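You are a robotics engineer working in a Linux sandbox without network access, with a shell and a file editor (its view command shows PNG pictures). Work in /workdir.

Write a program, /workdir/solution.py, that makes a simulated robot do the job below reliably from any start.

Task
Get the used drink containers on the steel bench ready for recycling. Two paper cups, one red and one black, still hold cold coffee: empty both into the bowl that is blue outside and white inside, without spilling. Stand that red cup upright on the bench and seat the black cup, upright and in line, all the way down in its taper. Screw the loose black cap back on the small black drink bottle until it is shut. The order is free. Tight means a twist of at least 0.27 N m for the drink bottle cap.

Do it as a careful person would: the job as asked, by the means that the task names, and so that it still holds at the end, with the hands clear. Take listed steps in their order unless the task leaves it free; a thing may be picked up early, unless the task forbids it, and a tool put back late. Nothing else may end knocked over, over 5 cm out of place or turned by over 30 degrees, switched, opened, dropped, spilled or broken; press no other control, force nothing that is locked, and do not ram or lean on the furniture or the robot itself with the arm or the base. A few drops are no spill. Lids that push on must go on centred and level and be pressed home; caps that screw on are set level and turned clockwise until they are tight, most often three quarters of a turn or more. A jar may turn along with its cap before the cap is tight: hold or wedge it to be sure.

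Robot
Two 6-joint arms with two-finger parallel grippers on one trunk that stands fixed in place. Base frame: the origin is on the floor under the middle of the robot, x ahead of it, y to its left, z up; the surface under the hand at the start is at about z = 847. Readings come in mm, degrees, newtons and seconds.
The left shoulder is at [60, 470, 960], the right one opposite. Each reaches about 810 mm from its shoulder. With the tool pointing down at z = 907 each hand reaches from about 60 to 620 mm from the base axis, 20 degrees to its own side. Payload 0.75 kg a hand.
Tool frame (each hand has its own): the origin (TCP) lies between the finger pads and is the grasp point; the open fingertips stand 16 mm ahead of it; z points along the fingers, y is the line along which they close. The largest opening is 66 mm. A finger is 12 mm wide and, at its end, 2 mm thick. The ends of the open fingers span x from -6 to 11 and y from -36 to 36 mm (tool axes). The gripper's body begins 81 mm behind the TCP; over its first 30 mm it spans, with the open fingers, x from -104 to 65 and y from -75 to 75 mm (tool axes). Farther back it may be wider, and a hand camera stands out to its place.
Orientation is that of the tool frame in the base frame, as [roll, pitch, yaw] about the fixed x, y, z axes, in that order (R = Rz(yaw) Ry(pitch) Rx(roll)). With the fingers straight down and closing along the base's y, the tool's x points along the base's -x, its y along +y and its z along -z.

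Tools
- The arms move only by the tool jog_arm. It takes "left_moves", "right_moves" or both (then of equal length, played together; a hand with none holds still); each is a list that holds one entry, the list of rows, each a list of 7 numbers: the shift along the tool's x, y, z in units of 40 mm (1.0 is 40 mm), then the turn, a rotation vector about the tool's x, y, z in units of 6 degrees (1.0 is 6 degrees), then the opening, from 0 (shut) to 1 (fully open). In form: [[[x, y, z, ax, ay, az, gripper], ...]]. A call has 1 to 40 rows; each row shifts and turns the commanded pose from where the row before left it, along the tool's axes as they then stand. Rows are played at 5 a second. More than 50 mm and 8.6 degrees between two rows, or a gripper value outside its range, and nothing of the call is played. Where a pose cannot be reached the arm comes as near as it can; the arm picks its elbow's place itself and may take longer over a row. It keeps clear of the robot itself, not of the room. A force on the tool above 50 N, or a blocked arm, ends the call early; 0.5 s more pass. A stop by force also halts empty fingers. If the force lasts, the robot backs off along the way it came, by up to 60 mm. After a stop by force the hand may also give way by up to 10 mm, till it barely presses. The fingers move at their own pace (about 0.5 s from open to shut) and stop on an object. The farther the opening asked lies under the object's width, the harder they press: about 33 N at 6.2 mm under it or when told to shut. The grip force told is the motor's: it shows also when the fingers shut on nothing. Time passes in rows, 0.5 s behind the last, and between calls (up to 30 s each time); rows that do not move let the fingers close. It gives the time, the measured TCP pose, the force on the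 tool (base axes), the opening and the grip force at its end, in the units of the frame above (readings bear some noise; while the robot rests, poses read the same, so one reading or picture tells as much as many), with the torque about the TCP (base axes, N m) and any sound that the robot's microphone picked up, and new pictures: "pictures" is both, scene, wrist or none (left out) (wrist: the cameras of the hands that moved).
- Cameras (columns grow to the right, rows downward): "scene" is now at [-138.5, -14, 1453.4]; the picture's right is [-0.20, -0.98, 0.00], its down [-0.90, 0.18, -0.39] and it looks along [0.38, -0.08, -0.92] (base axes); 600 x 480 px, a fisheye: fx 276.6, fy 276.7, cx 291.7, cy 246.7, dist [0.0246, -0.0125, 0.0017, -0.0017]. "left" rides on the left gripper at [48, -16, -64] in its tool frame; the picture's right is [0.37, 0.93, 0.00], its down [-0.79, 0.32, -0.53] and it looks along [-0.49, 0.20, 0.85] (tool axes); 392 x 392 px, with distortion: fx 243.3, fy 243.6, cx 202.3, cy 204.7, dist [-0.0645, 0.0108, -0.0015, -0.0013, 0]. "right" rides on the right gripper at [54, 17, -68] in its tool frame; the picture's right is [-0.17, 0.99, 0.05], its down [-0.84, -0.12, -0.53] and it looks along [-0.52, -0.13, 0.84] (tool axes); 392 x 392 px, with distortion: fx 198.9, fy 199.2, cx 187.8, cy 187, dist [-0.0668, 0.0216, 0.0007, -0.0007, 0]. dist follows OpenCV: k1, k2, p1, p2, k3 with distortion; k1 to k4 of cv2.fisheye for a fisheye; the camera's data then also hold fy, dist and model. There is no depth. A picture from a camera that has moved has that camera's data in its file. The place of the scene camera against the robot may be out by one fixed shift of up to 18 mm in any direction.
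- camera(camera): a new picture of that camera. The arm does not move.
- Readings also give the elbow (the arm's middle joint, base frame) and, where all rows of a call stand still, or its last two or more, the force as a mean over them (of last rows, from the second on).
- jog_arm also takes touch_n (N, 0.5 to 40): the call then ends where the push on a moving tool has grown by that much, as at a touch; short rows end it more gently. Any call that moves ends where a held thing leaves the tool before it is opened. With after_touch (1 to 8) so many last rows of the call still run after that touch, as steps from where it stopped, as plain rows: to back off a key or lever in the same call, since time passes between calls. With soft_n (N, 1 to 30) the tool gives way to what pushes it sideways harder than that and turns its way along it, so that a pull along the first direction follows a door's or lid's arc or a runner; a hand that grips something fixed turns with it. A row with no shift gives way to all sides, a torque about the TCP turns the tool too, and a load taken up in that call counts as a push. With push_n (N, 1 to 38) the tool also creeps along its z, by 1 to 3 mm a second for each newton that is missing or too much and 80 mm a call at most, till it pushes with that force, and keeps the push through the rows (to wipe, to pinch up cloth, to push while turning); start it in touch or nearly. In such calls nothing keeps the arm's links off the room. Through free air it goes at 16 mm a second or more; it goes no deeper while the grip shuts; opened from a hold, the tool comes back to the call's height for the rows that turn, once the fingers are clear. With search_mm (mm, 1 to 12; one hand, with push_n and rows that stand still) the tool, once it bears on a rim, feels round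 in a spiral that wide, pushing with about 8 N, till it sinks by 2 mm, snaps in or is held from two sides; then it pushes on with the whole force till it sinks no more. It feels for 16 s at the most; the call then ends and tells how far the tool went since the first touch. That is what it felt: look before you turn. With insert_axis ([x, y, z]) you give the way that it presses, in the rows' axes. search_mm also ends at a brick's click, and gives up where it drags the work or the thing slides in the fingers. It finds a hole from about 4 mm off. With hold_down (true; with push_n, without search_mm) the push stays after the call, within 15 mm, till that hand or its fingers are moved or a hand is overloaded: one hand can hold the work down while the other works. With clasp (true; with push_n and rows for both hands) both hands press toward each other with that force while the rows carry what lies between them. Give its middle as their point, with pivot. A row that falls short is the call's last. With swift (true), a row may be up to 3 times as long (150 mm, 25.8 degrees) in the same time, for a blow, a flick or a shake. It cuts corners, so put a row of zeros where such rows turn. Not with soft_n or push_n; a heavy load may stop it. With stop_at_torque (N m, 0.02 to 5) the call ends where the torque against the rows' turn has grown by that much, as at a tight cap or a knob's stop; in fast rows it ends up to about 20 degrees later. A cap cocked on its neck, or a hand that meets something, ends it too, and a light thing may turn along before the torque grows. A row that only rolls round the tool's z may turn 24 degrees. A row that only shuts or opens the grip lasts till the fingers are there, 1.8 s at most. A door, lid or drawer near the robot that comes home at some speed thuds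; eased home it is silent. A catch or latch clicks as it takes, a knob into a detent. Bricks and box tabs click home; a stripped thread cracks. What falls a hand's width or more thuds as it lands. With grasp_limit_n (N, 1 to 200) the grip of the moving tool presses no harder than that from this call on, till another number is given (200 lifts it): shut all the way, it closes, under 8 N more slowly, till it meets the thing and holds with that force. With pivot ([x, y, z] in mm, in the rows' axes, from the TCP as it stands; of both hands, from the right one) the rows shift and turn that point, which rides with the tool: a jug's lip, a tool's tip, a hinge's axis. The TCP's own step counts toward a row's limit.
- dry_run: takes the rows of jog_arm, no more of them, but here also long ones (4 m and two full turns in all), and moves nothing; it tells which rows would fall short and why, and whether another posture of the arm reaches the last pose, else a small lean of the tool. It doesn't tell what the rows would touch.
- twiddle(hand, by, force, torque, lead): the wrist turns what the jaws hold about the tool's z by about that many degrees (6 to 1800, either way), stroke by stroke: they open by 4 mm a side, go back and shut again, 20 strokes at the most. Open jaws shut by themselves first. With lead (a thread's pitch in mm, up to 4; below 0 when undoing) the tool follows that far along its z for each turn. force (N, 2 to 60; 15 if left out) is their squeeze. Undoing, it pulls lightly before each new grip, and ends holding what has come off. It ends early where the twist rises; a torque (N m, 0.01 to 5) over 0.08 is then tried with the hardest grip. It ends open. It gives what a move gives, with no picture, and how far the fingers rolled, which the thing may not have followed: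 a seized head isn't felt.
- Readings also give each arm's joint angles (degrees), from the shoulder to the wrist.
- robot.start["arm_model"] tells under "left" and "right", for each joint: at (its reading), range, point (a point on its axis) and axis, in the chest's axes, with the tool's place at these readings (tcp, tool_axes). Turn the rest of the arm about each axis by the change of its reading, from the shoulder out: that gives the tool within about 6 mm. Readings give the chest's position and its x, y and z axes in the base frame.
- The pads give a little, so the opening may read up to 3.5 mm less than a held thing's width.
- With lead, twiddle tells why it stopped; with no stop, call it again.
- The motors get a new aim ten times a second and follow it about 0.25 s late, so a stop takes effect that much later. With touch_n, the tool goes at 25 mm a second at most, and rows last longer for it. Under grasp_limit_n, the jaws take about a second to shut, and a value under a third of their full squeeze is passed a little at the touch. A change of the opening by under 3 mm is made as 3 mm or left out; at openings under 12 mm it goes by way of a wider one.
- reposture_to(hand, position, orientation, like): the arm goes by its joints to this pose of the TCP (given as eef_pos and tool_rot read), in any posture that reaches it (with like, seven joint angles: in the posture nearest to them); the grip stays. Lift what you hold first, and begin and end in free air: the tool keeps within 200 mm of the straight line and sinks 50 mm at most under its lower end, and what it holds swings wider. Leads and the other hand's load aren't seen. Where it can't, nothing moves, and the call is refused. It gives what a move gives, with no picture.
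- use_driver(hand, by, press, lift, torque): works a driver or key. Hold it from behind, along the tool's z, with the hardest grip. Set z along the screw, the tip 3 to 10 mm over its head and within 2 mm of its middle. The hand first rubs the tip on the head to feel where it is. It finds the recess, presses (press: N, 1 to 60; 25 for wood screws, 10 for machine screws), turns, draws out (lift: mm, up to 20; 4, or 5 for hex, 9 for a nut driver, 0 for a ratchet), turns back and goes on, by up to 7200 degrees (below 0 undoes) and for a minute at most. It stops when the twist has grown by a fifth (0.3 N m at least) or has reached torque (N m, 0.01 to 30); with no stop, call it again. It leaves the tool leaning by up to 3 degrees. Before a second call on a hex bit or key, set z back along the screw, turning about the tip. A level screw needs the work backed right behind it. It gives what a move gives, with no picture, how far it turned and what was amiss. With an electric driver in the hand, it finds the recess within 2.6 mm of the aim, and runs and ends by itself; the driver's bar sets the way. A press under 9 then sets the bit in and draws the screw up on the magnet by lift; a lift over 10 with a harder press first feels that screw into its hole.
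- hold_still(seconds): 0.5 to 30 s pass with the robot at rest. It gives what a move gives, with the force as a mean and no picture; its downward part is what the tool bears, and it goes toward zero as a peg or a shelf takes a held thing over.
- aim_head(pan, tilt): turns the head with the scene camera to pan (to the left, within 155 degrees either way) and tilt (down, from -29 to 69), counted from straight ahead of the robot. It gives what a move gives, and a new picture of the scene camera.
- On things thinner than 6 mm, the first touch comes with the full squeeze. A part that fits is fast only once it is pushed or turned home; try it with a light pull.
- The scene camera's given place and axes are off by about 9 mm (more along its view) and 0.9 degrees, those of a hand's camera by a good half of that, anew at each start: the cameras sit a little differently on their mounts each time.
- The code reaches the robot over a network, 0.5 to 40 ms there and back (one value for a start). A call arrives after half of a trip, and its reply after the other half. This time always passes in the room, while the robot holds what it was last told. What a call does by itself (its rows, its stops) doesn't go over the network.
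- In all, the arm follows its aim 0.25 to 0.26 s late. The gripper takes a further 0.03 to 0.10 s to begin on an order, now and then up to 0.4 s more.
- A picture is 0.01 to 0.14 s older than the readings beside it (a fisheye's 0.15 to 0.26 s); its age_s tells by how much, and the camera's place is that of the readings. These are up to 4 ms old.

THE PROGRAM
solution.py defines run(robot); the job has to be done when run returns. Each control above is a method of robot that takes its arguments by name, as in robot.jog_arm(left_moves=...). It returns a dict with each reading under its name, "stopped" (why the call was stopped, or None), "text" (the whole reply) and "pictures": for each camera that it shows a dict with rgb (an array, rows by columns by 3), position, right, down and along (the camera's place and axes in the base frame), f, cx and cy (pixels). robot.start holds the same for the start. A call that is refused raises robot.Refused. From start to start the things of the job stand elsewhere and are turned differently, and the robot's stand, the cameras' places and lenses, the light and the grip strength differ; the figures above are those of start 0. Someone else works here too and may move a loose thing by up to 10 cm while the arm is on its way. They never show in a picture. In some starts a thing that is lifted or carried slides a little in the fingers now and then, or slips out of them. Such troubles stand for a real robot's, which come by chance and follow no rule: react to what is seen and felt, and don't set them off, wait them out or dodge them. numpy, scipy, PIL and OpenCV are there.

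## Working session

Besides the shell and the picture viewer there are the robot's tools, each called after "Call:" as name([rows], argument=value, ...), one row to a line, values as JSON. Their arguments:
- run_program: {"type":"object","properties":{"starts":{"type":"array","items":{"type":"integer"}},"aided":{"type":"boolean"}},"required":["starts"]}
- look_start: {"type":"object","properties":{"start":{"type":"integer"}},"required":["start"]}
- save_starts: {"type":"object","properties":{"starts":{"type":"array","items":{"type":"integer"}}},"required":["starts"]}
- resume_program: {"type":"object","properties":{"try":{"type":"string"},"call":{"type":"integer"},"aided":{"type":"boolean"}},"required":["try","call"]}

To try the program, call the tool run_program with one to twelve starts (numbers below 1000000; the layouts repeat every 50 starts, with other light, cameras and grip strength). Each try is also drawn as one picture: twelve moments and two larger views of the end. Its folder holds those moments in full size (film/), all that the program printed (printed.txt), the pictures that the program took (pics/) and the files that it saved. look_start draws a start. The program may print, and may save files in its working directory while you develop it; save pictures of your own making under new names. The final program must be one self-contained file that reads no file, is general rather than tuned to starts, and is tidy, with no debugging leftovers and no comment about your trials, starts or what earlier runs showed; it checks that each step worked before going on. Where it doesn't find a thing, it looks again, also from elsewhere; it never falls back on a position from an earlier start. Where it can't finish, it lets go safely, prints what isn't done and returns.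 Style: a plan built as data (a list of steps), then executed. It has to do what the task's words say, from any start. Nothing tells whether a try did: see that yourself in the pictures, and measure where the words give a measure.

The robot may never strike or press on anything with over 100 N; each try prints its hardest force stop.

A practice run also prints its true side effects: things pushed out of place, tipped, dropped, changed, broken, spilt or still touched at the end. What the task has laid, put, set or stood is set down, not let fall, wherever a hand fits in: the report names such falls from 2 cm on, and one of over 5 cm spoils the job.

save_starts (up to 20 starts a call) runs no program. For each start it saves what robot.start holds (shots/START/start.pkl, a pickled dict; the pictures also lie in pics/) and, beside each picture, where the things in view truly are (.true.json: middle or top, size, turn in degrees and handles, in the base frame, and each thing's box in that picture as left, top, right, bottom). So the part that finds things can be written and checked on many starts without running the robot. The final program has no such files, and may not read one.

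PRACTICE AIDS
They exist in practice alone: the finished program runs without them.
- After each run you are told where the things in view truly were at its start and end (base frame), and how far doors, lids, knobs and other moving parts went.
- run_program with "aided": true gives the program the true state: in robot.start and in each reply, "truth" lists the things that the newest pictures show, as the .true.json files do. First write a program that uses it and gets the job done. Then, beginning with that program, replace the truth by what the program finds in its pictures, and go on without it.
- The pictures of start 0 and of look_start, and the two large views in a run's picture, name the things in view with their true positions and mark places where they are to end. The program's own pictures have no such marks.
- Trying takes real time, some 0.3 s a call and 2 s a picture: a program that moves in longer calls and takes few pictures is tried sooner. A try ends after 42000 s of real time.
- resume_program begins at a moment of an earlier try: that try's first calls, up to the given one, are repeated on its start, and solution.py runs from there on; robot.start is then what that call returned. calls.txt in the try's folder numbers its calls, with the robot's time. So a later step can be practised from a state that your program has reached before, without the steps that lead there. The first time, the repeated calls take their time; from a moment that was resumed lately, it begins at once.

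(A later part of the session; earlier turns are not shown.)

```bash
cd /workdir && ls && wc -l src/* && cat build.py
```

```text
ba.py
build.py
dev.py
devtail.py
ed.py
exp_tail.py
explib.py
fing.py
fing0.py
fing1.py
geo.py
mont.py
pics
runs
shots
show.sh
shp.py
shp2.py
shp3.py
shp4.py
shp5.py
solution.py
src
start0
summ.py
t_dry.py
t_reach.py
t_scene.py
t_world.py
tilt.py
tmp
views.py
  241 src/a_geom.py
  211 src/b_vision.py
  266 src/c_world.py
  253 src/d_motion.py
  123 src/e_rig.py
  224 src/f_skills.py
  172 src/g_cups.py
  158 src/h_bottle.py
   67 src/i_plan.py
 1715 total
import sys,glob,pickle,base64,zlib
s=''.join(open(f).read() for f in sorted(glob.glob('src/*.py')))
if sys.argv[1]=='final': s=''.join(l for l in s.splitlines(True) if not l.rstrip().endswith('# DEV'))
else:
    for f in sys.argv[2:]:
        if ':' in f:
            r,n=f.split(':'); sn=pickle.load(open(f'runs/{r}/log.pkl','rb'))['snaps'][int(n)]; sn['n']=int(n)
            s+='\nRESUME=%r\n'%base64.b64encode(zlib.compress(pickle.dumps(sn)))
        elif f.isdigit(): s+='\nPLAN=PLAN[%s:]\n'%f
        else: s+=open(f).read()
    s+=open('devtail.py').read()
open('solution.py','w').write(s); compile(s,'s','exec'); print(len(s.splitlines()),'lines')
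```

```bash
cd /workdir && cat src/a_geom.py src/b_vision.py
```

```text
"""Empty two paper cups into a bowl, nest them, and screw the cap back on a drink bottle.

Every thing of the job is a solid of revolution with a dark outside, so it is found by fitting its
outline to the edges in a picture. One Kalman filter turns these sightings into the places of the
things and into the errors of the arms and the scene camera. PLAN, at the end, lists the steps.
Lengths are in mm and angles in degrees, unless a name says otherwise.
"""
import contextlib
import copy
import functools
import itertools
import re
from dataclasses import dataclass, replace

import cv2
import numpy as np
from scipy.spatial.transform import Rotation

HANDS = ("left", "right")
SIDE = {"left": 1.0, "right": -1.0}
OTHER = {"left": "right", "right": "left"}
X, Y, Z = np.eye(3)


class Trouble(Exception):
    """A step did not work out."""


# ---------------------------------------------------------------- geometry

def unit(v):
    return v / (np.linalg.norm(v, axis=-1, keepdims=True) + 1e-12)


def turn(vector):
    """The rotation matrix of a rotation vector."""
    return cv2.Rodrigues(np.radians(np.asarray(vector, float)))[0]


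def turn_vector(matrix):
    return np.degrees(cv2.Rodrigues(np.ascontiguousarray(matrix))[0].ravel())


def angle_between(a, b):
    return float(np.degrees(np.arccos(np.clip(unit(a) @ unit(b), -1, 1))))


def swing(a, b):
    """The shortest rotation that takes direction a to direction b."""
    return turn(unit(np.cross(a, b)) * angle_between(a, b))


def heading_of(v):
    return float(np.degrees(np.arctan2(v[1], v[0])))


def flat(v):
    return np.asarray(v) * [1, 1, 0]


def grid(*axes):
    return np.stack(np.meshgrid(*axes, indexing="ij"), -1).reshape(-1, len(axes)).astype(float)


@dataclass
class Pose:
    p: np.ndarray
    R: np.ndarray

    def __matmul__(self, other):
        return Pose(self.p + self.R @ other.p, self.R @ other.R)

    def __call__(self, points):
        return np.asarray(points) @ self.R.T + self.p

    @property
    def axis(self):
        return self.R[:, 2]

    def inverse(self):
        return Pose(-self.p @ self.R, self.R.T)

    def shifted(self, by):
        return Pose(self.p + by, self.R)

    def turned(self, rotation, about):
        return Pose(about + rotation @ (self.p - about), rotation @ self.R)

    def toward(self, other, part):
        return Pose(self.p + part * (other.p - self.p), self.R @ turn(part * turn_vector(self.R.T @ other.R)))

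    def apart(self, other):
        """Distance and angle to another pose."""
        return np.linalg.norm(other.p - self.p), np.linalg.norm(turn_vector(self.R.T @ other.R))


def upright(p):
    return Pose(np.asarray(p, float), np.eye(3))


def tool_axes(heading, pitch, roll=0.0):
    """Fingers along the heading and pitched below the level; at roll 0 the hand's camera is underneath."""
    return turn(Z * heading) @ turn(Y * (90 + pitch)) @ turn(Z * roll)


# ---------------------------------------------------------------- the arms

UPPER_ARM, FOREARM, WRIST_TO_TCP = np.array([59.55, 0, 300]), 300.0, 199.7
FULL_GAP = 66.0
FINGERTIP = 16.0
FINGER_BALLS = 10


def shoulder(hand):
    return np.array([60, 470 * SIDE[hand], 960])


def links(hand, q):
    """Elbow, wrist and tool pose for six joint angles."""
    about = -SIDE[hand] * Z
    R = turn(about * q[0]) @ turn(Y * q[1])
    elbow = shoulder(hand) + R @ UPPER_ARM
    R = R @ turn(Y * q[2])
    wrist = elbow + FOREARM * R[:, 2]
    R = R @ turn(about * q[3]) @ turn(Y * q[4]) @ turn(about * q[5])
    return elbow, wrist, Pose(wrist + WRIST_TO_TCP * R[:, 2], R)


def solve_joints(hand, pose):
    """Joint angles for a tool pose, with the elbow up and a positive wrist bend; None if out of reach."""
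    w = pose.p - WRIST_TO_TCP * pose.axis - shoulder(hand)
    upper, span = np.linalg.norm(UPPER_ARM), np.linalg.norm(w)
    cosine = (span ** 2 - upper ** 2 - FOREARM ** 2) / (2 * upper * FOREARM)
    if abs(cosine) > 1:
        return None
    knee, crank = np.arccos(cosine), np.arctan2(UPPER_ARM[0], UPPER_ARM[2])
    lean = np.arccos(w[2] / span) - np.arctan2(FOREARM * np.sin(knee), upper + FOREARM * cosine)
    waist, lift, elbow = heading_of(w), np.degrees(lean - crank), np.degrees(knee + crank)
    M = (turn(Z * waist) @ turn(Y * (lift + elbow))).T @ pose.R
    side = -SIDE[hand]
    return np.array([side * waist, lift, elbow, side * heading_of(M[:, 2]), angle_between(M[:, 2], Z),
                     side * heading_of([-M[2, 0], M[2, 1]])])


def arm_balls(hand, elbow, wrist, tool, gap):
    """Balls (x, y, z, radius) that fill an arm; the first FINGER_BALLS of them are the fingers."""
    own = [(3, side * (gap / 2 + 2 + 0.25 * back), FINGERTIP - back, 3.5 + 0.22 * back)
           for side in (-1, 1) for back in (5, 15, 28, 45, 65)]
    own += [(x, y, z, 22) for x, y, z in grid((-14, 14), (-55, -28, 0, 28, 55), (-101, -130))]
    own += [(50, -16 * SIDE[hand], -80, 23), (-48, 0, -108, 32), (-76, 0, -108, 32), (0, 0, -165, 40)]
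    own = np.array(own)
    limbs = np.vstack([np.linspace(wrist, elbow, 8), np.linspace(elbow, shoulder(hand), 8)])
    return np.vstack([np.column_stack([tool(own[:, :3]), own[:, 3]]), np.column_stack([limbs, np.full(16, 36)])])


def finger_corners(gap, side, backs):
    """Corners of a finger's cross sections, so far behind its tip, in the tool frame."""
    return np.array([(x, side * (gap / 2 + y), FINGERTIP - b) for b in backs
                     for x in (-1.4 - 0.35 * b, 8.2 + 0.212 * b) for y in (0.095 * b, 2.7 + 0.411 * b)])


def finger_edges(gap):
    """Points and tangents along the fingers' outline as the hand's camera sees it, in the tool frame."""
    lines = (((-1.42, 0, FINGERTIP), (-0.35, 0.095, -1), np.linspace(3, 50, 16), 1),
             ((-1.42, 0, FINGERTIP), (1, 0, 0), np.linspace(2, 7.7, 6), -1),
             ((8.21, 2.68, FINGERTIP), (0.212, 0.411, -1), np.linspace(3, 26, 12), -1))
    points, tangents = [], []
    for side, (start, way, steps, sense) in itertools.product((-1, 1), lines):
        mirror = np.array([1, side, 1])
        points.append((start + Y * gap / 2 + np.outer(steps, way)) * mirror)
        tangents.append(np.tile(unit(way * mirror) * sense * side, (len(steps), 1)))
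    return np.vstack(points), np.vstack(tangents)


# ---------------------------------------------------------------- the things

@dataclass
class Shape:
    """A solid of revolution that stands on its origin. Its outside is dark in one colour channel."""
    profile: tuple
    channel: int
    light_inside: bool
    steepest_view: float
    vagueness: float = 1.0
    gives: tuple = (0.0,)

    def __post_init__(self):
        self.radii, self.heights = np.array(self.profile, float).T
        self.radius, self.height = self.radii.max(), self.heights[-1]
        self.middle = Z * self.height / 2

    def radius_at(self, height):
        return np.interp(height, self.heights, self.radii)

    def surface(self, height, radians):
        height, radians = np.broadcast_arrays(height, radians)
        r = self.radius_at(height)
        return np.stack([r * np.cos(radians), r * np.sin(radians), height], -1)

    def discs(self):
        """Slices (0, 0, height, radius) from foot to top."""
        heights = np.linspace(0, self.height, int(self.height / 8) + 2)
        return np.column_stack([0 * heights, 0 * heights, heights, self.radius_at(heights)])

    def rings(self, around=12):
        return self.surface(*grid(self.heights, np.arange(around) * 2 * np.pi / around).T)

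    def outline(self, eye, count):
        """Points and tangents round the part of the dark outside that is seen from eye."""
        slopes = np.diff(self.radii) / np.diff(self.heights)
        seen = (self.radii[:-1] + slopes * (eye[2] - self.heights[:-1])) / (np.hypot(*eye[:2]) + 1e-9)
        below, above = (0 if self.light_inside else np.pi * face for face in (eye[2] < 0, eye[2] > self.height))
        corners = np.repeat(np.r_[below, np.arccos(np.clip(seen, -1, 1)), above], 2)[1:-1]
        fine = np.linspace(0, len(corners) - 1, 8 * len(corners) - 7)
        spread, height = (np.interp(fine, np.arange(len(corners)), v) for v in (corners, np.repeat(self.heights, 2)))
        facing = np.arctan2(eye[1], eye[0])
        rays = unit(self.surface(height, facing + spread) - eye)
        run = np.r_[0, np.cumsum(np.linalg.norm(np.diff(rays, axis=0), axis=1))]

        def at(parts):
            where = np.abs(parts) * run[-1]
            return self.surface(np.interp(where, run, height), facing + np.sign(parts) * np.interp(where, run, spread))

        parts = (np.arange(count) + 0.5) * 2 / count - 1
        return at(parts), unit(at(parts + 0.2 / count) - at(parts - 0.2 / count))


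RED, GREEN, BLUE = range(3)
THIN_WALLED = (0.0, 0.04, 0.08, 0.11, 0.14)
CUP = Shape(((19.0, 0), (28.1, 56.1)), channel=GREEN, light_inside=True, steepest_view=66, gives=THIN_WALLED)
BOWL = Shape(((29, 0), (47, 16), (62, 35), (70.8, 52), (73.5, 67.6)),
             channel=RED, light_inside=True, steepest_view=54, vagueness=3.0)
BOTTLE = Shape(((20.5, 0), (23.5, 5), (23.4, 50), (21.9, 100), (22.6, 117), (18.3, 135), (11.3, 150), (10.9, 162)),
               channel=GREEN, light_inside=False, steepest_view=84, gives=THIN_WALLED)
CAP = Shape(((14.8, 0), (15.0, 11.5)), channel=GREEN, light_inside=False, steepest_view=90)
MOUTH = replace(CAP, profile=((11.25, 0), (11.25, 0.5)))
SEATED_CAP, NESTED_CUP = 155.0, 26.0
CAPPED_BOTTLE = replace(BOTTLE, profile=BOTTLE.profile[:-1] + ((14.8, 153.5), (15.0, 165)))
CUP_STACK = replace(CUP, profile=CUP.profile + ((24.3, 58.5), (CUP.radius, CUP.height + NESTED_CUP)), vagueness=3.0)
SHAPES = {"bowl": BOWL, "bottle": BOTTLE, "red cup": CUP, "black cup": CUP, "cap": CAP}


# ---------------------------------------------------------------- pictures

class View:
    """One picture with its lens and the arms' readings. Points are given in the camera's frame."""

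    def __init__(self, camera, data, readings):
        self.camera, self.data, self.readings = camera, data, readings
        self.planes = [np.ascontiguousarray(data["rgb"][:, :, c], np.float32) for c in range(3)]
        self.size = np.array(self.planes[0].shape[::-1])
        u, _, vt = np.linalg.svd(np.column_stack([data["right"], data["down"], data["along"]]))
        self.told = Pose(np.array(data["position"], float), u @ vt)

    def pixels(self, points):
        d = self.data
        k = d["dist"]
        off_axis = np.hypot(points[..., 0], points[..., 1]) + 1e-9
        way = points[..., :2] / off_axis[..., None]
        angle = np.arctan2(off_axis, points[..., 2])
        if d["model"] == "fisheye":
            xy = way * (angle * np.polyval([k[3], k[2], k[1], k[0], 1], np.minimum(angle, 1.5) ** 2))[..., None]
        else:
            xy = way * np.tan(np.minimum(angle, 1.35))[..., None]
            x, y = xy[..., 0], xy[..., 1]
            rr = np.minimum(x * x + y * y, 3.0)
            xy = xy * np.polyval([k[4], k[1], k[0], 1], rr)[..., None] + np.stack(
                [2 * k[2] * x * y + k[3] * (rr + 2 * x * x), k[2] * (rr + 2 * y * y) + 2 * k[3] * x * y], -1)
        return xy * [d["f"], d["fy"]] + [d["cx"], d["cy"]]

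    def normals(self, points, tangents):
        along = unit(self.pixels(points + 0.1 * tangents) - self.pixels(points))
        return np.stack([-along[:, 1], along[:, 0]], -1)

    def scale(self, point):
        """Pixels to the mm at a point."""
        return self.data["f"] / np.linalg.norm(point)

    def plain(self):
        """1 where the picture has no edges."""
        shade = np.log(cv2.GaussianBlur(sum(self.planes) / 3, (0, 0), 1.0) + 10)
        return (cv2.morphologyEx(shade, cv2.MORPH_GRADIENT, np.ones((3, 3))) < 0.085).astype(np.float32)

    def open_mask(self, solids=(), balls=()):
        """1 where the picture isn't covered by one of these convex solids and balls."""
        mask = np.zeros(self.size[::-1], np.uint8)
        mask[3:-3, 3:-3] = 1
        for centre, radius in balls:
            if angle_between(centre, Z) < 70:
                cv2.circle(mask, self.pixels(centre).astype(int).tolist(), int(radius * self.scale(centre)), 0, -1)
        for corners in solids:
            ahead = corners[corners[:, 2] > 3]
            if len(ahead) > 2:
                hull = cv2.convexHull(np.round(self.pixels(ahead)).astype(np.int32))
                cv2.fillConvexPoly(mask, hull, 0)
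                cv2.polylines(mask, [hull], True, 0, 1 if self.camera == "scene" else 6)
        return mask.astype(np.float32)


def sample(plane, pixels):
    where = pixels.reshape(-1, pixels.shape[-2], 2).astype(np.float32)
    return cv2.remap(plane, where, None, cv2.INTER_LINEAR, borderMode=cv2.BORDER_REPLICATE).reshape(pixels.shape[:-1])


def contrast(plane, pixels, normals, apart):
    """From -1 to 1: how much lighter it is outside an outline than inside."""
    outside, inside = (sample(plane, pixels + s * apart * normals) + 10 for s in (1, -1))
    return np.clip(np.log(outside / inside) / 0.45, -1, 1)


def find_edges(plane, pixels, normals, reach):
    """The dark-to-light edge within reach along each normal, and whether there is one."""
    steps = np.arange(-reach - 1, reach + 1.01, 0.5)
    lines = pixels[:, None] + steps[None, :, None] * normals[:, None]
    beside = (normals[:, ::-1] * [1, -1])[:, None]
    shade = sum(sample(plane, lines + k * beside) for k in (-1, 0, 1)) / 3
    rise = shade[:, 2:] - shade[:, :-2]
    strength = (2 * rise / (shade[:, 2:] + shade[:, :-2] + 30))[:, 1:-1]
    peak = (rise[:, 1:-1] >= rise[:, 2:]) & (rise[:, 1:-1] > rise[:, :-2]) & (strength > 0.09)
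    merit = peak * np.minimum(strength, 0.3) * np.exp(-0.5 * (steps[2:-2] / reach) ** 2)
    best, rows = merit.argmax(1), np.arange(len(pixels))
    a, b, c = (rise[rows, best + k] for k in range(3))
    offset = steps[best + 2] + np.clip(0.25 * (a - c) / np.minimum(a - 2 * b + c, -1e-6), -0.5, 0.5)
    return pixels + offset[:, None] * normals, peak.any(1)


def best_shift(view, plane, mask, points, tangents, shifts, apart):
    """Among shifts of an outline, the one that the picture bears out best, and its score."""
    pixels = view.pixels(points + shifts[:, None])
    seen = sample(mask, pixels) > 0.5
    total = (contrast(plane, pixels, view.normals(points, tangents), apart) * seen).sum(1)
    scores = total / np.maximum(seen.sum(1), 0.6 * len(points))
    return shifts[scores.argmax()], scores.max()


@dataclass
class Fit:
    """A pose in the camera's frame, the covariance of its pivot and turn, and how well the edges agree."""
    pose: Pose
    covariance: np.ndarray
    agreement: float
    seen: float


def fit_outline(view, plane, mask, outline, pose, pivot, prior, reaches):
    """Draw an outline onto the edges. prior is the covariance of the pivot's shift and of the turn about it."""
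    stiffness = np.zeros((7, 7))
    stiffness[:6, :6], stiffness[6, 6] = np.linalg.inv(prior), 0.25 ** -2
    start, state = pose, np.zeros(7)
    for reach in reaches:
        own, tangents = outline(pose.inverse().p)
        pixels, normals = view.pixels(pose(own)), view.normals(pose(own), tangents @ pose.R.T)
        edges, found = find_edges(plane, pixels, normals, reach)
        seen = sample(mask, pixels) > 0.5
        usable = found & seen & (sample(mask, edges) > 0.5)
        noise = np.hypot(0.6, 0.5 * view.scale(pose(pivot)))
        for _ in range(3):
            points = pose(own)
            pixels = view.pixels(points)
            miss = ((pixels - edges) * normals).sum(1) + state[6]
            slope = np.column_stack([((view.pixels(points + 0.05 * e) - pixels) * normals).sum(1) / 0.05
                                     for e in np.eye(3)])
            J = np.column_stack([slope, np.radians(np.cross(points - pose(pivot), slope)), np.ones(len(own))])
            weight = usable / (1 + (3 * miss / reach) ** 2) / noise ** 2
            H = J.T @ (J * weight[:, None]) + stiffness
            state -= np.linalg.solve(H, J.T @ (weight * miss) + stiffness @ state)
            pose = start.turned(turn(state[3:6]), start(pivot)).shifted(state[:3])
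    agreeing = usable & (np.abs(miss) < 1.6 * noise)
    return Fit(pose, np.linalg.inv(H)[:6, :6], agreeing.sum() / max(seen.sum(), 1), seen.mean())


def fit_mount(view, plane, told_mount, gap):
    """Where the tool lies in its camera's frame, from the fingers' outline."""
    points, tangents = finger_edges(gap)
    tool, mask = told_mount.inverse(), view.open_mask()
    steps = np.arange(-15, 15.1, 1.25)
    shift, _ = best_shift(view, plane, mask, tool(points), tangents @ tool.R.T, grid(steps, steps, steps), 2.5)
    return fit_outline(view, plane, mask, lambda eye: (points, tangents), tool.shifted(shift), Z * FINGERTIP,
                       np.diag([4.0] * 3 + [0.3] * 3) ** 2, (6, 4, 3, 2))


def fit_thing(view, mask, shape, pose, spread, pinch=np.eye(3), play=1.0):
    """Look for a thing near a pose in the camera's frame.

    spread is the covariance of its place, pinch deforms it, and play scales how freely the fit may shift and lean.
    """
    def outline(eye, count=80):
        return [v @ pinch for v in shape.outline(np.linalg.solve(pinch, eye), count)]

    middle = pose(shape.middle)
    scale, plane = view.scale(middle), view.planes[shape.channel]
    across = np.linalg.svd(middle[None])[2][1:]
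    extent = np.minimum(3 * np.sqrt(np.diag(across @ spread @ across.T)) + 2, 70)
    step = max(1.5 / scale, extent.max() / 16)
    points, tangents = outline(pose.inverse().p, 48)
    shifts = grid(*(np.arange(-(e // step), e // step + 1) * step for e in extent)) @ across
    shift, _ = best_shift(view, plane, mask, pose(points), tangents @ pose.R.T, shifts, max(1.5, step * scale))
    prior = np.diag([3.0 * play] * 3 + [5.0 * play] * 3) ** 2
    prior[:3, :3] += 4 * spread
    widest = max(2.5, 3 * scale)
    return fit_outline(view, plane, mask, outline, pose.shifted(shift), shape.middle, prior,
                       np.geomspace(widest, max(2.0, scale), 4))


def colours(view, mask, points):
    pixels = view.pixels(points)
    return np.column_stack([sample(plane, pixels) for plane in view.planes])[sample(mask, pixels) > 0.5] + 5


def colours_within(view, mask, border):
    area = cv2.fillPoly(np.zeros(mask.shape, np.uint8), [np.round(view.pixels(border)).astype(np.int32)], 1)
    return view.data["rgb"][cv2.erode(area, None) * mask > 0] + 5.0


def looks(view, mask, shape, pose):
    """Whether the colours suit a thing of this shape, and how red its outside is."""
    eye = pose.inverse().p
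    border, _ = shape.outline(eye, 40)
    far = shape.surface(shape.height - 4, np.arctan2(-eye[1], -eye[0]) + np.linspace(-0.7, 0.7, 9)) * [0.93, 0.93, 1]
    far, halo = (colours(view, mask, pose(p)) for p in (far, border + unit(border - shape.middle) * 12))
    outside = colours_within(view, mask, pose(border))
    if min(len(outside), len(halo)) < 5:
        return False, 0.0
    ground = np.percentile(halo, 70, axis=0)
    outside, far = outside / ground, far / ground
    dark = np.median(outside[:, shape.channel]) < 0.62
    from_above = shape.light_inside and len(far) and eye[2] - shape.height > 0.3 * np.linalg.norm(eye)
    lined = not from_above or np.median(far) > 0.6
    blue = np.median(np.log(outside[:, BLUE] / outside[:, RED]))
    red = np.median(np.log(outside[:, RED] / outside[:, GREEN]))
    trace("looks", np.median(outside[:, shape.channel]), np.median(far) if from_above else 9, blue, red)  # DEV
    return dark and lined and (blue > 0.28) == (shape.channel == RED), float(red)


def search_bench(view, mask, shape, camera, centre, reach):
    """Places round a centre where the picture shows such an outline, the likeliest first."""
    to_camera, hits = camera.inverse(), []
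    for tile in centre + grid(*(np.arange(-r, r + 1, 48) for r in reach), [0]):
        pose = to_camera @ upright(tile)
        eye = pose.inverse().p
        if angle_between(pose(shape.middle), Z) > 65 or 90 - angle_between(eye, Z) > shape.steepest_view:
            continue
        step = 3 if shape.radius < 20 else 4
        offsets = np.arange(-24, 24, step)
        points, tangents = shape.outline(eye, 36)
        shift, score = best_shift(view, view.planes[shape.channel], mask, pose(points), tangents @ pose.R.T,
                                  grid(offsets, offsets, [0]) @ pose.R.T, max(1.5, 0.9 * step * view.scale(pose.p)))
        if score > 0.4:
            hits.append((score, camera(pose.p + shift)))
    return [place for _, place in sorted(hits, key=lambda hit: -hit[0])]
```

```bash
cd /workdir && cat src/c_world.py
```

```text
# ---------------------------------------------------------------- what is known

@dataclass
class Reading:
    pose: Pose
    joints: np.ndarray
    gap: float
    twist: float


def read_arms(reply):
    def read(hand):
        roll, pitch, yaw = reply[f"{hand}_tool_rot"]
        pose = Pose(np.array(reply[f"{hand}_eef_pos"]), turn(Z * yaw) @ turn(Y * pitch) @ turn(X * roll))
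        return Reading(pose, np.delete(reply[f"{hand}_joint angles"], 2), reply[f"{hand}_finger_gap"],
                       -pose.axis @ reply[f"{hand}_moment"])

    return {hand: read(hand) for hand in HANDS}


SLACK = np.array([0.18, 0.2, 0.2, 0.3, 0.3, 0.3])
DOUBTS = {"scene": [10] * 3 + [0.8] * 3, "bench": [8], **{name: [0, 0] for name in SHAPES},
          **{(hand, "joints"): [0.45] * 3 + [2.6] * 3 for hand in HANDS},
          **{(hand, "shift"): [9, 7, 5] for hand in HANDS},
          **{(hand, "slack"): SLACK for hand in HANDS}}
NOMINAL_BENCH = 850.0
FAIR_AGREEMENT = 0.55
CLOSE_UP = 115.0


class World:
    """A Kalman filter over the errors of the scene camera and the arms, the bench's height and the things' places.

    An arm is off by a fixed angle in each joint, a fixed shift, and some slack that changes as it moves.
    """

    def __init__(self, readings):
        ends = np.cumsum([len(doubt) for doubt in DOUBTS.values()])
        self.part = {key: slice(end - len(doubt), end) for (key, doubt), end in zip(DOUBTS.items(), ends)}
        self.P = np.diag(np.concatenate(list(DOUBTS.values())) ** 2.0)
        self.x = np.zeros(len(self.P))
        self.x[self.part["bench"]] = NOMINAL_BENCH
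        self.readings, self.mounts, self.held = readings, {}, {}
        self.shapes, self.standing, self.redness = dict(SHAPES), [], {name: [] for name in SHAPES}

    @property
    def bench(self):
        return self.x[self.part["bench"]][0]

    def place(self, name, x=None):
        x = self.x if x is None else x
        return np.r_[x[self.part[name]], x[self.part["bench"]]]

    def errors(self, hand, x=None):
        """By how much an arm's joints and its place are truly off their readings."""
        x = self.x if x is None else x
        return x[self.part[hand, "joints"]] + x[self.part[hand, "slack"]], x[self.part[hand, "shift"]]

    def tool(self, hand, readings=None, x=None):
        reading = (readings or self.readings)[hand]
        offsets, shift = self.errors(hand, x)
        told, true = links(hand, reading.joints)[2], links(hand, reading.joints + offsets)[2]
        return (true @ told.inverse() @ reading.pose).shifted(shift)

    def joints_for(self, hand, pose):
        """The joint readings at which the tool truly has this pose, or None."""
        offsets, shift = self.errors(hand)
        q = solve_joints(hand, pose.shifted(-shift))
        return None if q is None else q - offsets

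    def tool_at(self, hand, q):
        offsets, shift = self.errors(hand)
        return links(hand, q + offsets)[2].shifted(shift)

    def balls(self, hand, q, gap):
        offsets, shift = self.errors(hand)
        return arm_balls(hand, *links(hand, q + offsets), gap) + np.r_[shift, 0]

    def camera(self, view, x=None):
        if view.camera in HANDS:
            return self.tool(view.camera, view.readings, x) @ self.mounts[view.camera]
        error = (self.x if x is None else x)[self.part["scene"]]
        return view.told @ Pose(error[:3], turn(error[3:]))

    def fade(self, key, kept, doubt):
        """Keep only a share of what is known about a part of the state."""
        part = self.part[key]
        self.x[part] *= kept
        self.P[part] *= kept
        self.P[:, part] *= kept
        self.P[part, part] += (1 - kept ** 2) * np.diag(np.square(doubt))

    def follow(self, readings):
        for hand in HANDS:
            moved = np.abs(readings[hand].joints - self.readings[hand].joints).max()
            self.fade((hand, "slack"), np.exp(-np.sqrt(moved / 40)), SLACK)
        self.readings = readings

    def put(self, name, place, doubt):
        self.fade(name, 0, [doubt] * 2)
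        self.x[self.part[name]] = place[:2]
        self.standing = [other for other in SHAPES if other == name or other in self.standing]

    def loosen(self, name, doubt):
        """Allow for a thing having been nudged."""
        self.P[self.part[name], self.part[name]] += np.eye(2) * doubt ** 2

    def forget(self, name):
        self.standing = [other for other in self.standing if other != name]

    def has_room(self, name, spot):
        return all(np.linalg.norm(flat(spot - self.place(other))) > self.shapes[name].radius + self.shapes[other].radius + 20
                   for other in self.standing if other != name)

    def carrier(self, name):
        return next((hand for hand, load in self.held.items() if load[0] == name), None)

    def imagined(self, places):
        """This world with empty hands and some things elsewhere, or gone if their place is None."""
        other = copy.copy(self)
        other.x, other.P, other.held = self.x.copy(), self.P.copy(), {}
        for name, place in places.items():
            other.forget(name)
            if place is not None:
                other.put(name, place, 1.0)
        return other

    def mask(self, view, name=None, point=None):
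        """The part of a picture in which nothing else hides what lies as far off as that point."""
        to_camera = self.camera(view).inverse()
        depth = np.inf if point is None else np.linalg.norm(to_camera(point))
        things = [(other, upright(self.place(other))) for other in self.standing]
        things += [(other, self.tool(hand, view.readings) @ grip) for hand, (other, grip) in self.held.items()]
        solids = [to_camera(pose(self.shapes[other].rings())) for other, pose in things
                  if other != name and np.linalg.norm(to_camera(pose(self.shapes[other].middle))) < depth]
        balls = []
        for hand, reading in view.readings.items():
            tool = to_camera @ self.tool(hand, view.readings)
            solids += [tool(finger_corners(reading.gap, side, (0, 30, 50, 60, 70))) for side in (-1, 1)]
            if hand != view.camera:
                body = self.balls(hand, reading.joints, reading.gap)[FINGER_BALLS:]
                balls += [(c, r) for c, r in zip(to_camera(body[:, :3]), body[:, 3])
                          if depth > CLOSE_UP or np.linalg.norm(c) < depth]
        return view.open_mask(solids, balls)

    def sight(self, view, name):
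        """Learn from a standing thing in a picture. Gives over 0 if it is seen, under 0 if missed, 0 if hidden."""
        shape = self.shapes[name]

        def expected(x):
            return self.camera(view, x).inverse() @ upright(self.place(name, x))

        def offset(other):
            return np.r_[other(shape.middle) - pose(shape.middle), np.degrees(np.cross(pose.axis, other.axis))]

        pose = expected(self.x)
        eye, middle = pose.inverse().p, pose(shape.middle)
        if angle_between(middle, Z) > 60 or 90 - angle_between(eye, Z) > shape.steepest_view:
            return 0.0
        mask = self.mask(view, name, self.place(name) + shape.middle)
        if sample(mask, view.pixels(pose(shape.outline(eye, 40)[0]))).mean() < 0.45:
            return 0.0
        J = np.column_stack([offset(expected(self.x + 0.01 * e)) / 0.01 for e in np.eye(len(self.x))])
        spread = J @ self.P @ J.T
        fit = fit_thing(view, mask, shape, pose, spread[:3, :3])
        suits, red = looks(view, mask, shape, fit.pose)
        noise = fit.covariance + np.diag([0.5 ** 2 + (0.002 * np.linalg.norm(middle)) ** 2] * 3 + [1.5 ** 2] * 3)
        noise[:3, :3] += 0.02 ** 2 * np.outer(middle, middle)
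        weight, miss = np.linalg.inv(spread + shape.vagueness * noise), offset(fit.pose)
        trace("sight", view, name, shape, fit, pose, mask, suits, red, miss, miss @ weight @ miss)  # DEV
        if not suits or fit.agreement < FAIR_AGREEMENT or fit.seen < 0.35 or miss @ weight @ miss > 25:
            return -0.2
        gain = self.P @ J.T @ weight
        self.x, self.P = self.x + gain @ miss, self.P - gain @ J @ self.P
        self.P = (self.P + self.P.T) / 2
        self.redness[name].append(red)
        return (fit.agreement - FAIR_AGREEMENT + 0.05) * fit.seen

    def sight_in_hand(self, view, name, grip):
        """How a thing sits in the fingers, from their camera's picture; None if it isn't seen there."""
        shape, mount = self.shapes[name], self.mounts[view.camera]
        mask = self.mask(view, name, (self.tool(view.camera) @ grip)(shape.middle))
        best = FAIR_AGREEMENT, None
        for doubt, play, leans, favour in ((0.4, 0.3, [0], 0.15), (2.5, 1.0, [0], 0.0), (5.0, 1.0, [-24, -12, 12, 24], -0.1)):
            for lean, give in itertools.product(leans, shape.gives):
                pose, pinch = mount.inverse() @ grip.turned(turn(Y * lean), Z), np.eye(3) - give * np.outer(grip.R[1], grip.R[1])
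                fit = fit_thing(view, mask, shape, pose, np.eye(3) * doubt ** 2, pinch, play)
                if fit.seen > 0.2 and fit.agreement > max(FAIR_AGREEMENT, best[0] - favour):
                    best = fit.agreement + favour, mount @ fit.pose
                    chosen = fit, doubt  # DEV
            if best[0] > 0.88:
                break
        trace("sight", view, name, shape, chosen[0], mount.inverse() @ grip, mask, True, 0, np.r_[best[1](shape.middle) - grip(shape.middle), turn_vector(swing(grip.axis, best[1].axis))], -chosen[1]) if best[1] else trace("UNSEEN in hand", name)  # DEV
        return best[1]

    def sight_mouth(self, view, near):
        """The place of the bottle whose open mouth a hand's camera sees from above; None if it doesn't."""
        camera, expected = self.camera(view), near + Z * BOTTLE.height
        fit = fit_thing(view, self.mask(view, "bottle", expected), MOUTH, camera.inverse() @ upright(expected), np.eye(3) * 9)
        miss = camera(fit.pose.p) - expected
        trace("sight", view, "mouth", MOUTH, fit, camera.inverse() @ upright(expected), None, True, 0, miss, 0)  # DEV
        return near + flat(miss) if fit.agreement > 0.7 and fit.seen > 0.4 and abs(miss[2]) < 12 else None

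    def study(self, view):
        """Learn from a picture, follow up things that have moved, and give the names of those that it shows."""
        scores = {name: self.sight(view, name) for name in self.standing}
        for name in [name for name in scores if scores[name] < 0]:
            place = self.place(name)
            if self.find(name, [view], place):
                scores[name] = 1
            elif self.bareness(view, self.mask(view, name), place, np.array([0.8, 1]) * self.shapes[name].radii[0]) > 0.9:
                self.forget(name)
        return [name for name in scores if scores[name] > 0]

    def bareness(self, view, mask, place, radii):
        """The share of these circles round a place that a picture shows as plain bench, of all that it shows."""
        radius, radians = grid(radii, np.arange(0, 2 * np.pi, 0.15)).T
        points = place + np.column_stack([radius * np.cos(radians), radius * np.sin(radians), 0 * radius])
        pixels = view.pixels(self.camera(view).inverse()(points))
        seen = sample(mask, pixels)
        return (sample(view.plain, pixels) * seen).sum() / max(seen.sum(), 0.3 * len(seen))

    def candidates(self, name, view, near):
        """Places where a picture shows the thing's outline, with plain bench round it and no other thing."""
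        shape, mask, camera = self.shapes[name], self.mask(view, name), self.camera(view)
        region = (np.array([520, 0, self.bench]), (312, 480)) if near is None else (near, (96, 96))
        for place in search_bench(view, mask, shape, camera, *region):
            room = min((np.linalg.norm(place - self.place(other)) - self.shapes[other].radii[0] - shape.radii[0]
                        for other in self.standing if other != name), default=0)
            beside = mask * view.open_mask([camera.inverse()(place + shape.rings())])
            if 0 <= room < 400 and self.bareness(view, beside, place, shape.radius + np.array([8, 16, 24])) > 0.5:
                yield place

    def find(self, name, views, near=None):
        """Search the pictures for a thing, and put it where they bear it out best."""
        best, tried = (0.12, None), []
        for view in views:
            for place in itertools.islice(self.candidates(name, view, near), 6):
                if any(np.linalg.norm(place - p) < 20 for p in tried):
                    continue
                tried.append(place)
                trial = copy.deepcopy(self)
                trial.put(name, place, 15.0)
                merit = sum(trial.sight(v, name) for v in sorted(views, key=lambda v: v is not view))
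                trace("candidate", name, trial.place(name), merit)  # DEV
                if merit > best[0]:
                    best = merit, trial
        if best[1]:
            vars(self).update(vars(best[1]))
        return best[1] is not None

    def sort_cups(self):
        """Give the redder cup the name of the red one."""
        if np.mean(self.redness["red cup"]) < np.mean(self.redness["black cup"]):
            for table in (self.part, self.redness):
                table["red cup"], table["black cup"] = table["black cup"], table["red cup"]

    def learn_mount(self, hand, views):
        """Find where a hand's camera sits, from pictures of the open fingers before changing grounds."""
        view = views[-1]
        told = view.readings[hand].pose.inverse() @ view.told
        fit = fit_mount(view, np.mean([v.planes[1] for v in views], axis=0), told, view.readings[hand].gap)
        trace("mount", hand, fit.agreement, fit.pose.inverse().p - told.p)  # DEV
        self.mounts[hand] = fit.pose.inverse() if fit.agreement > FAIR_AGREEMENT else told
```

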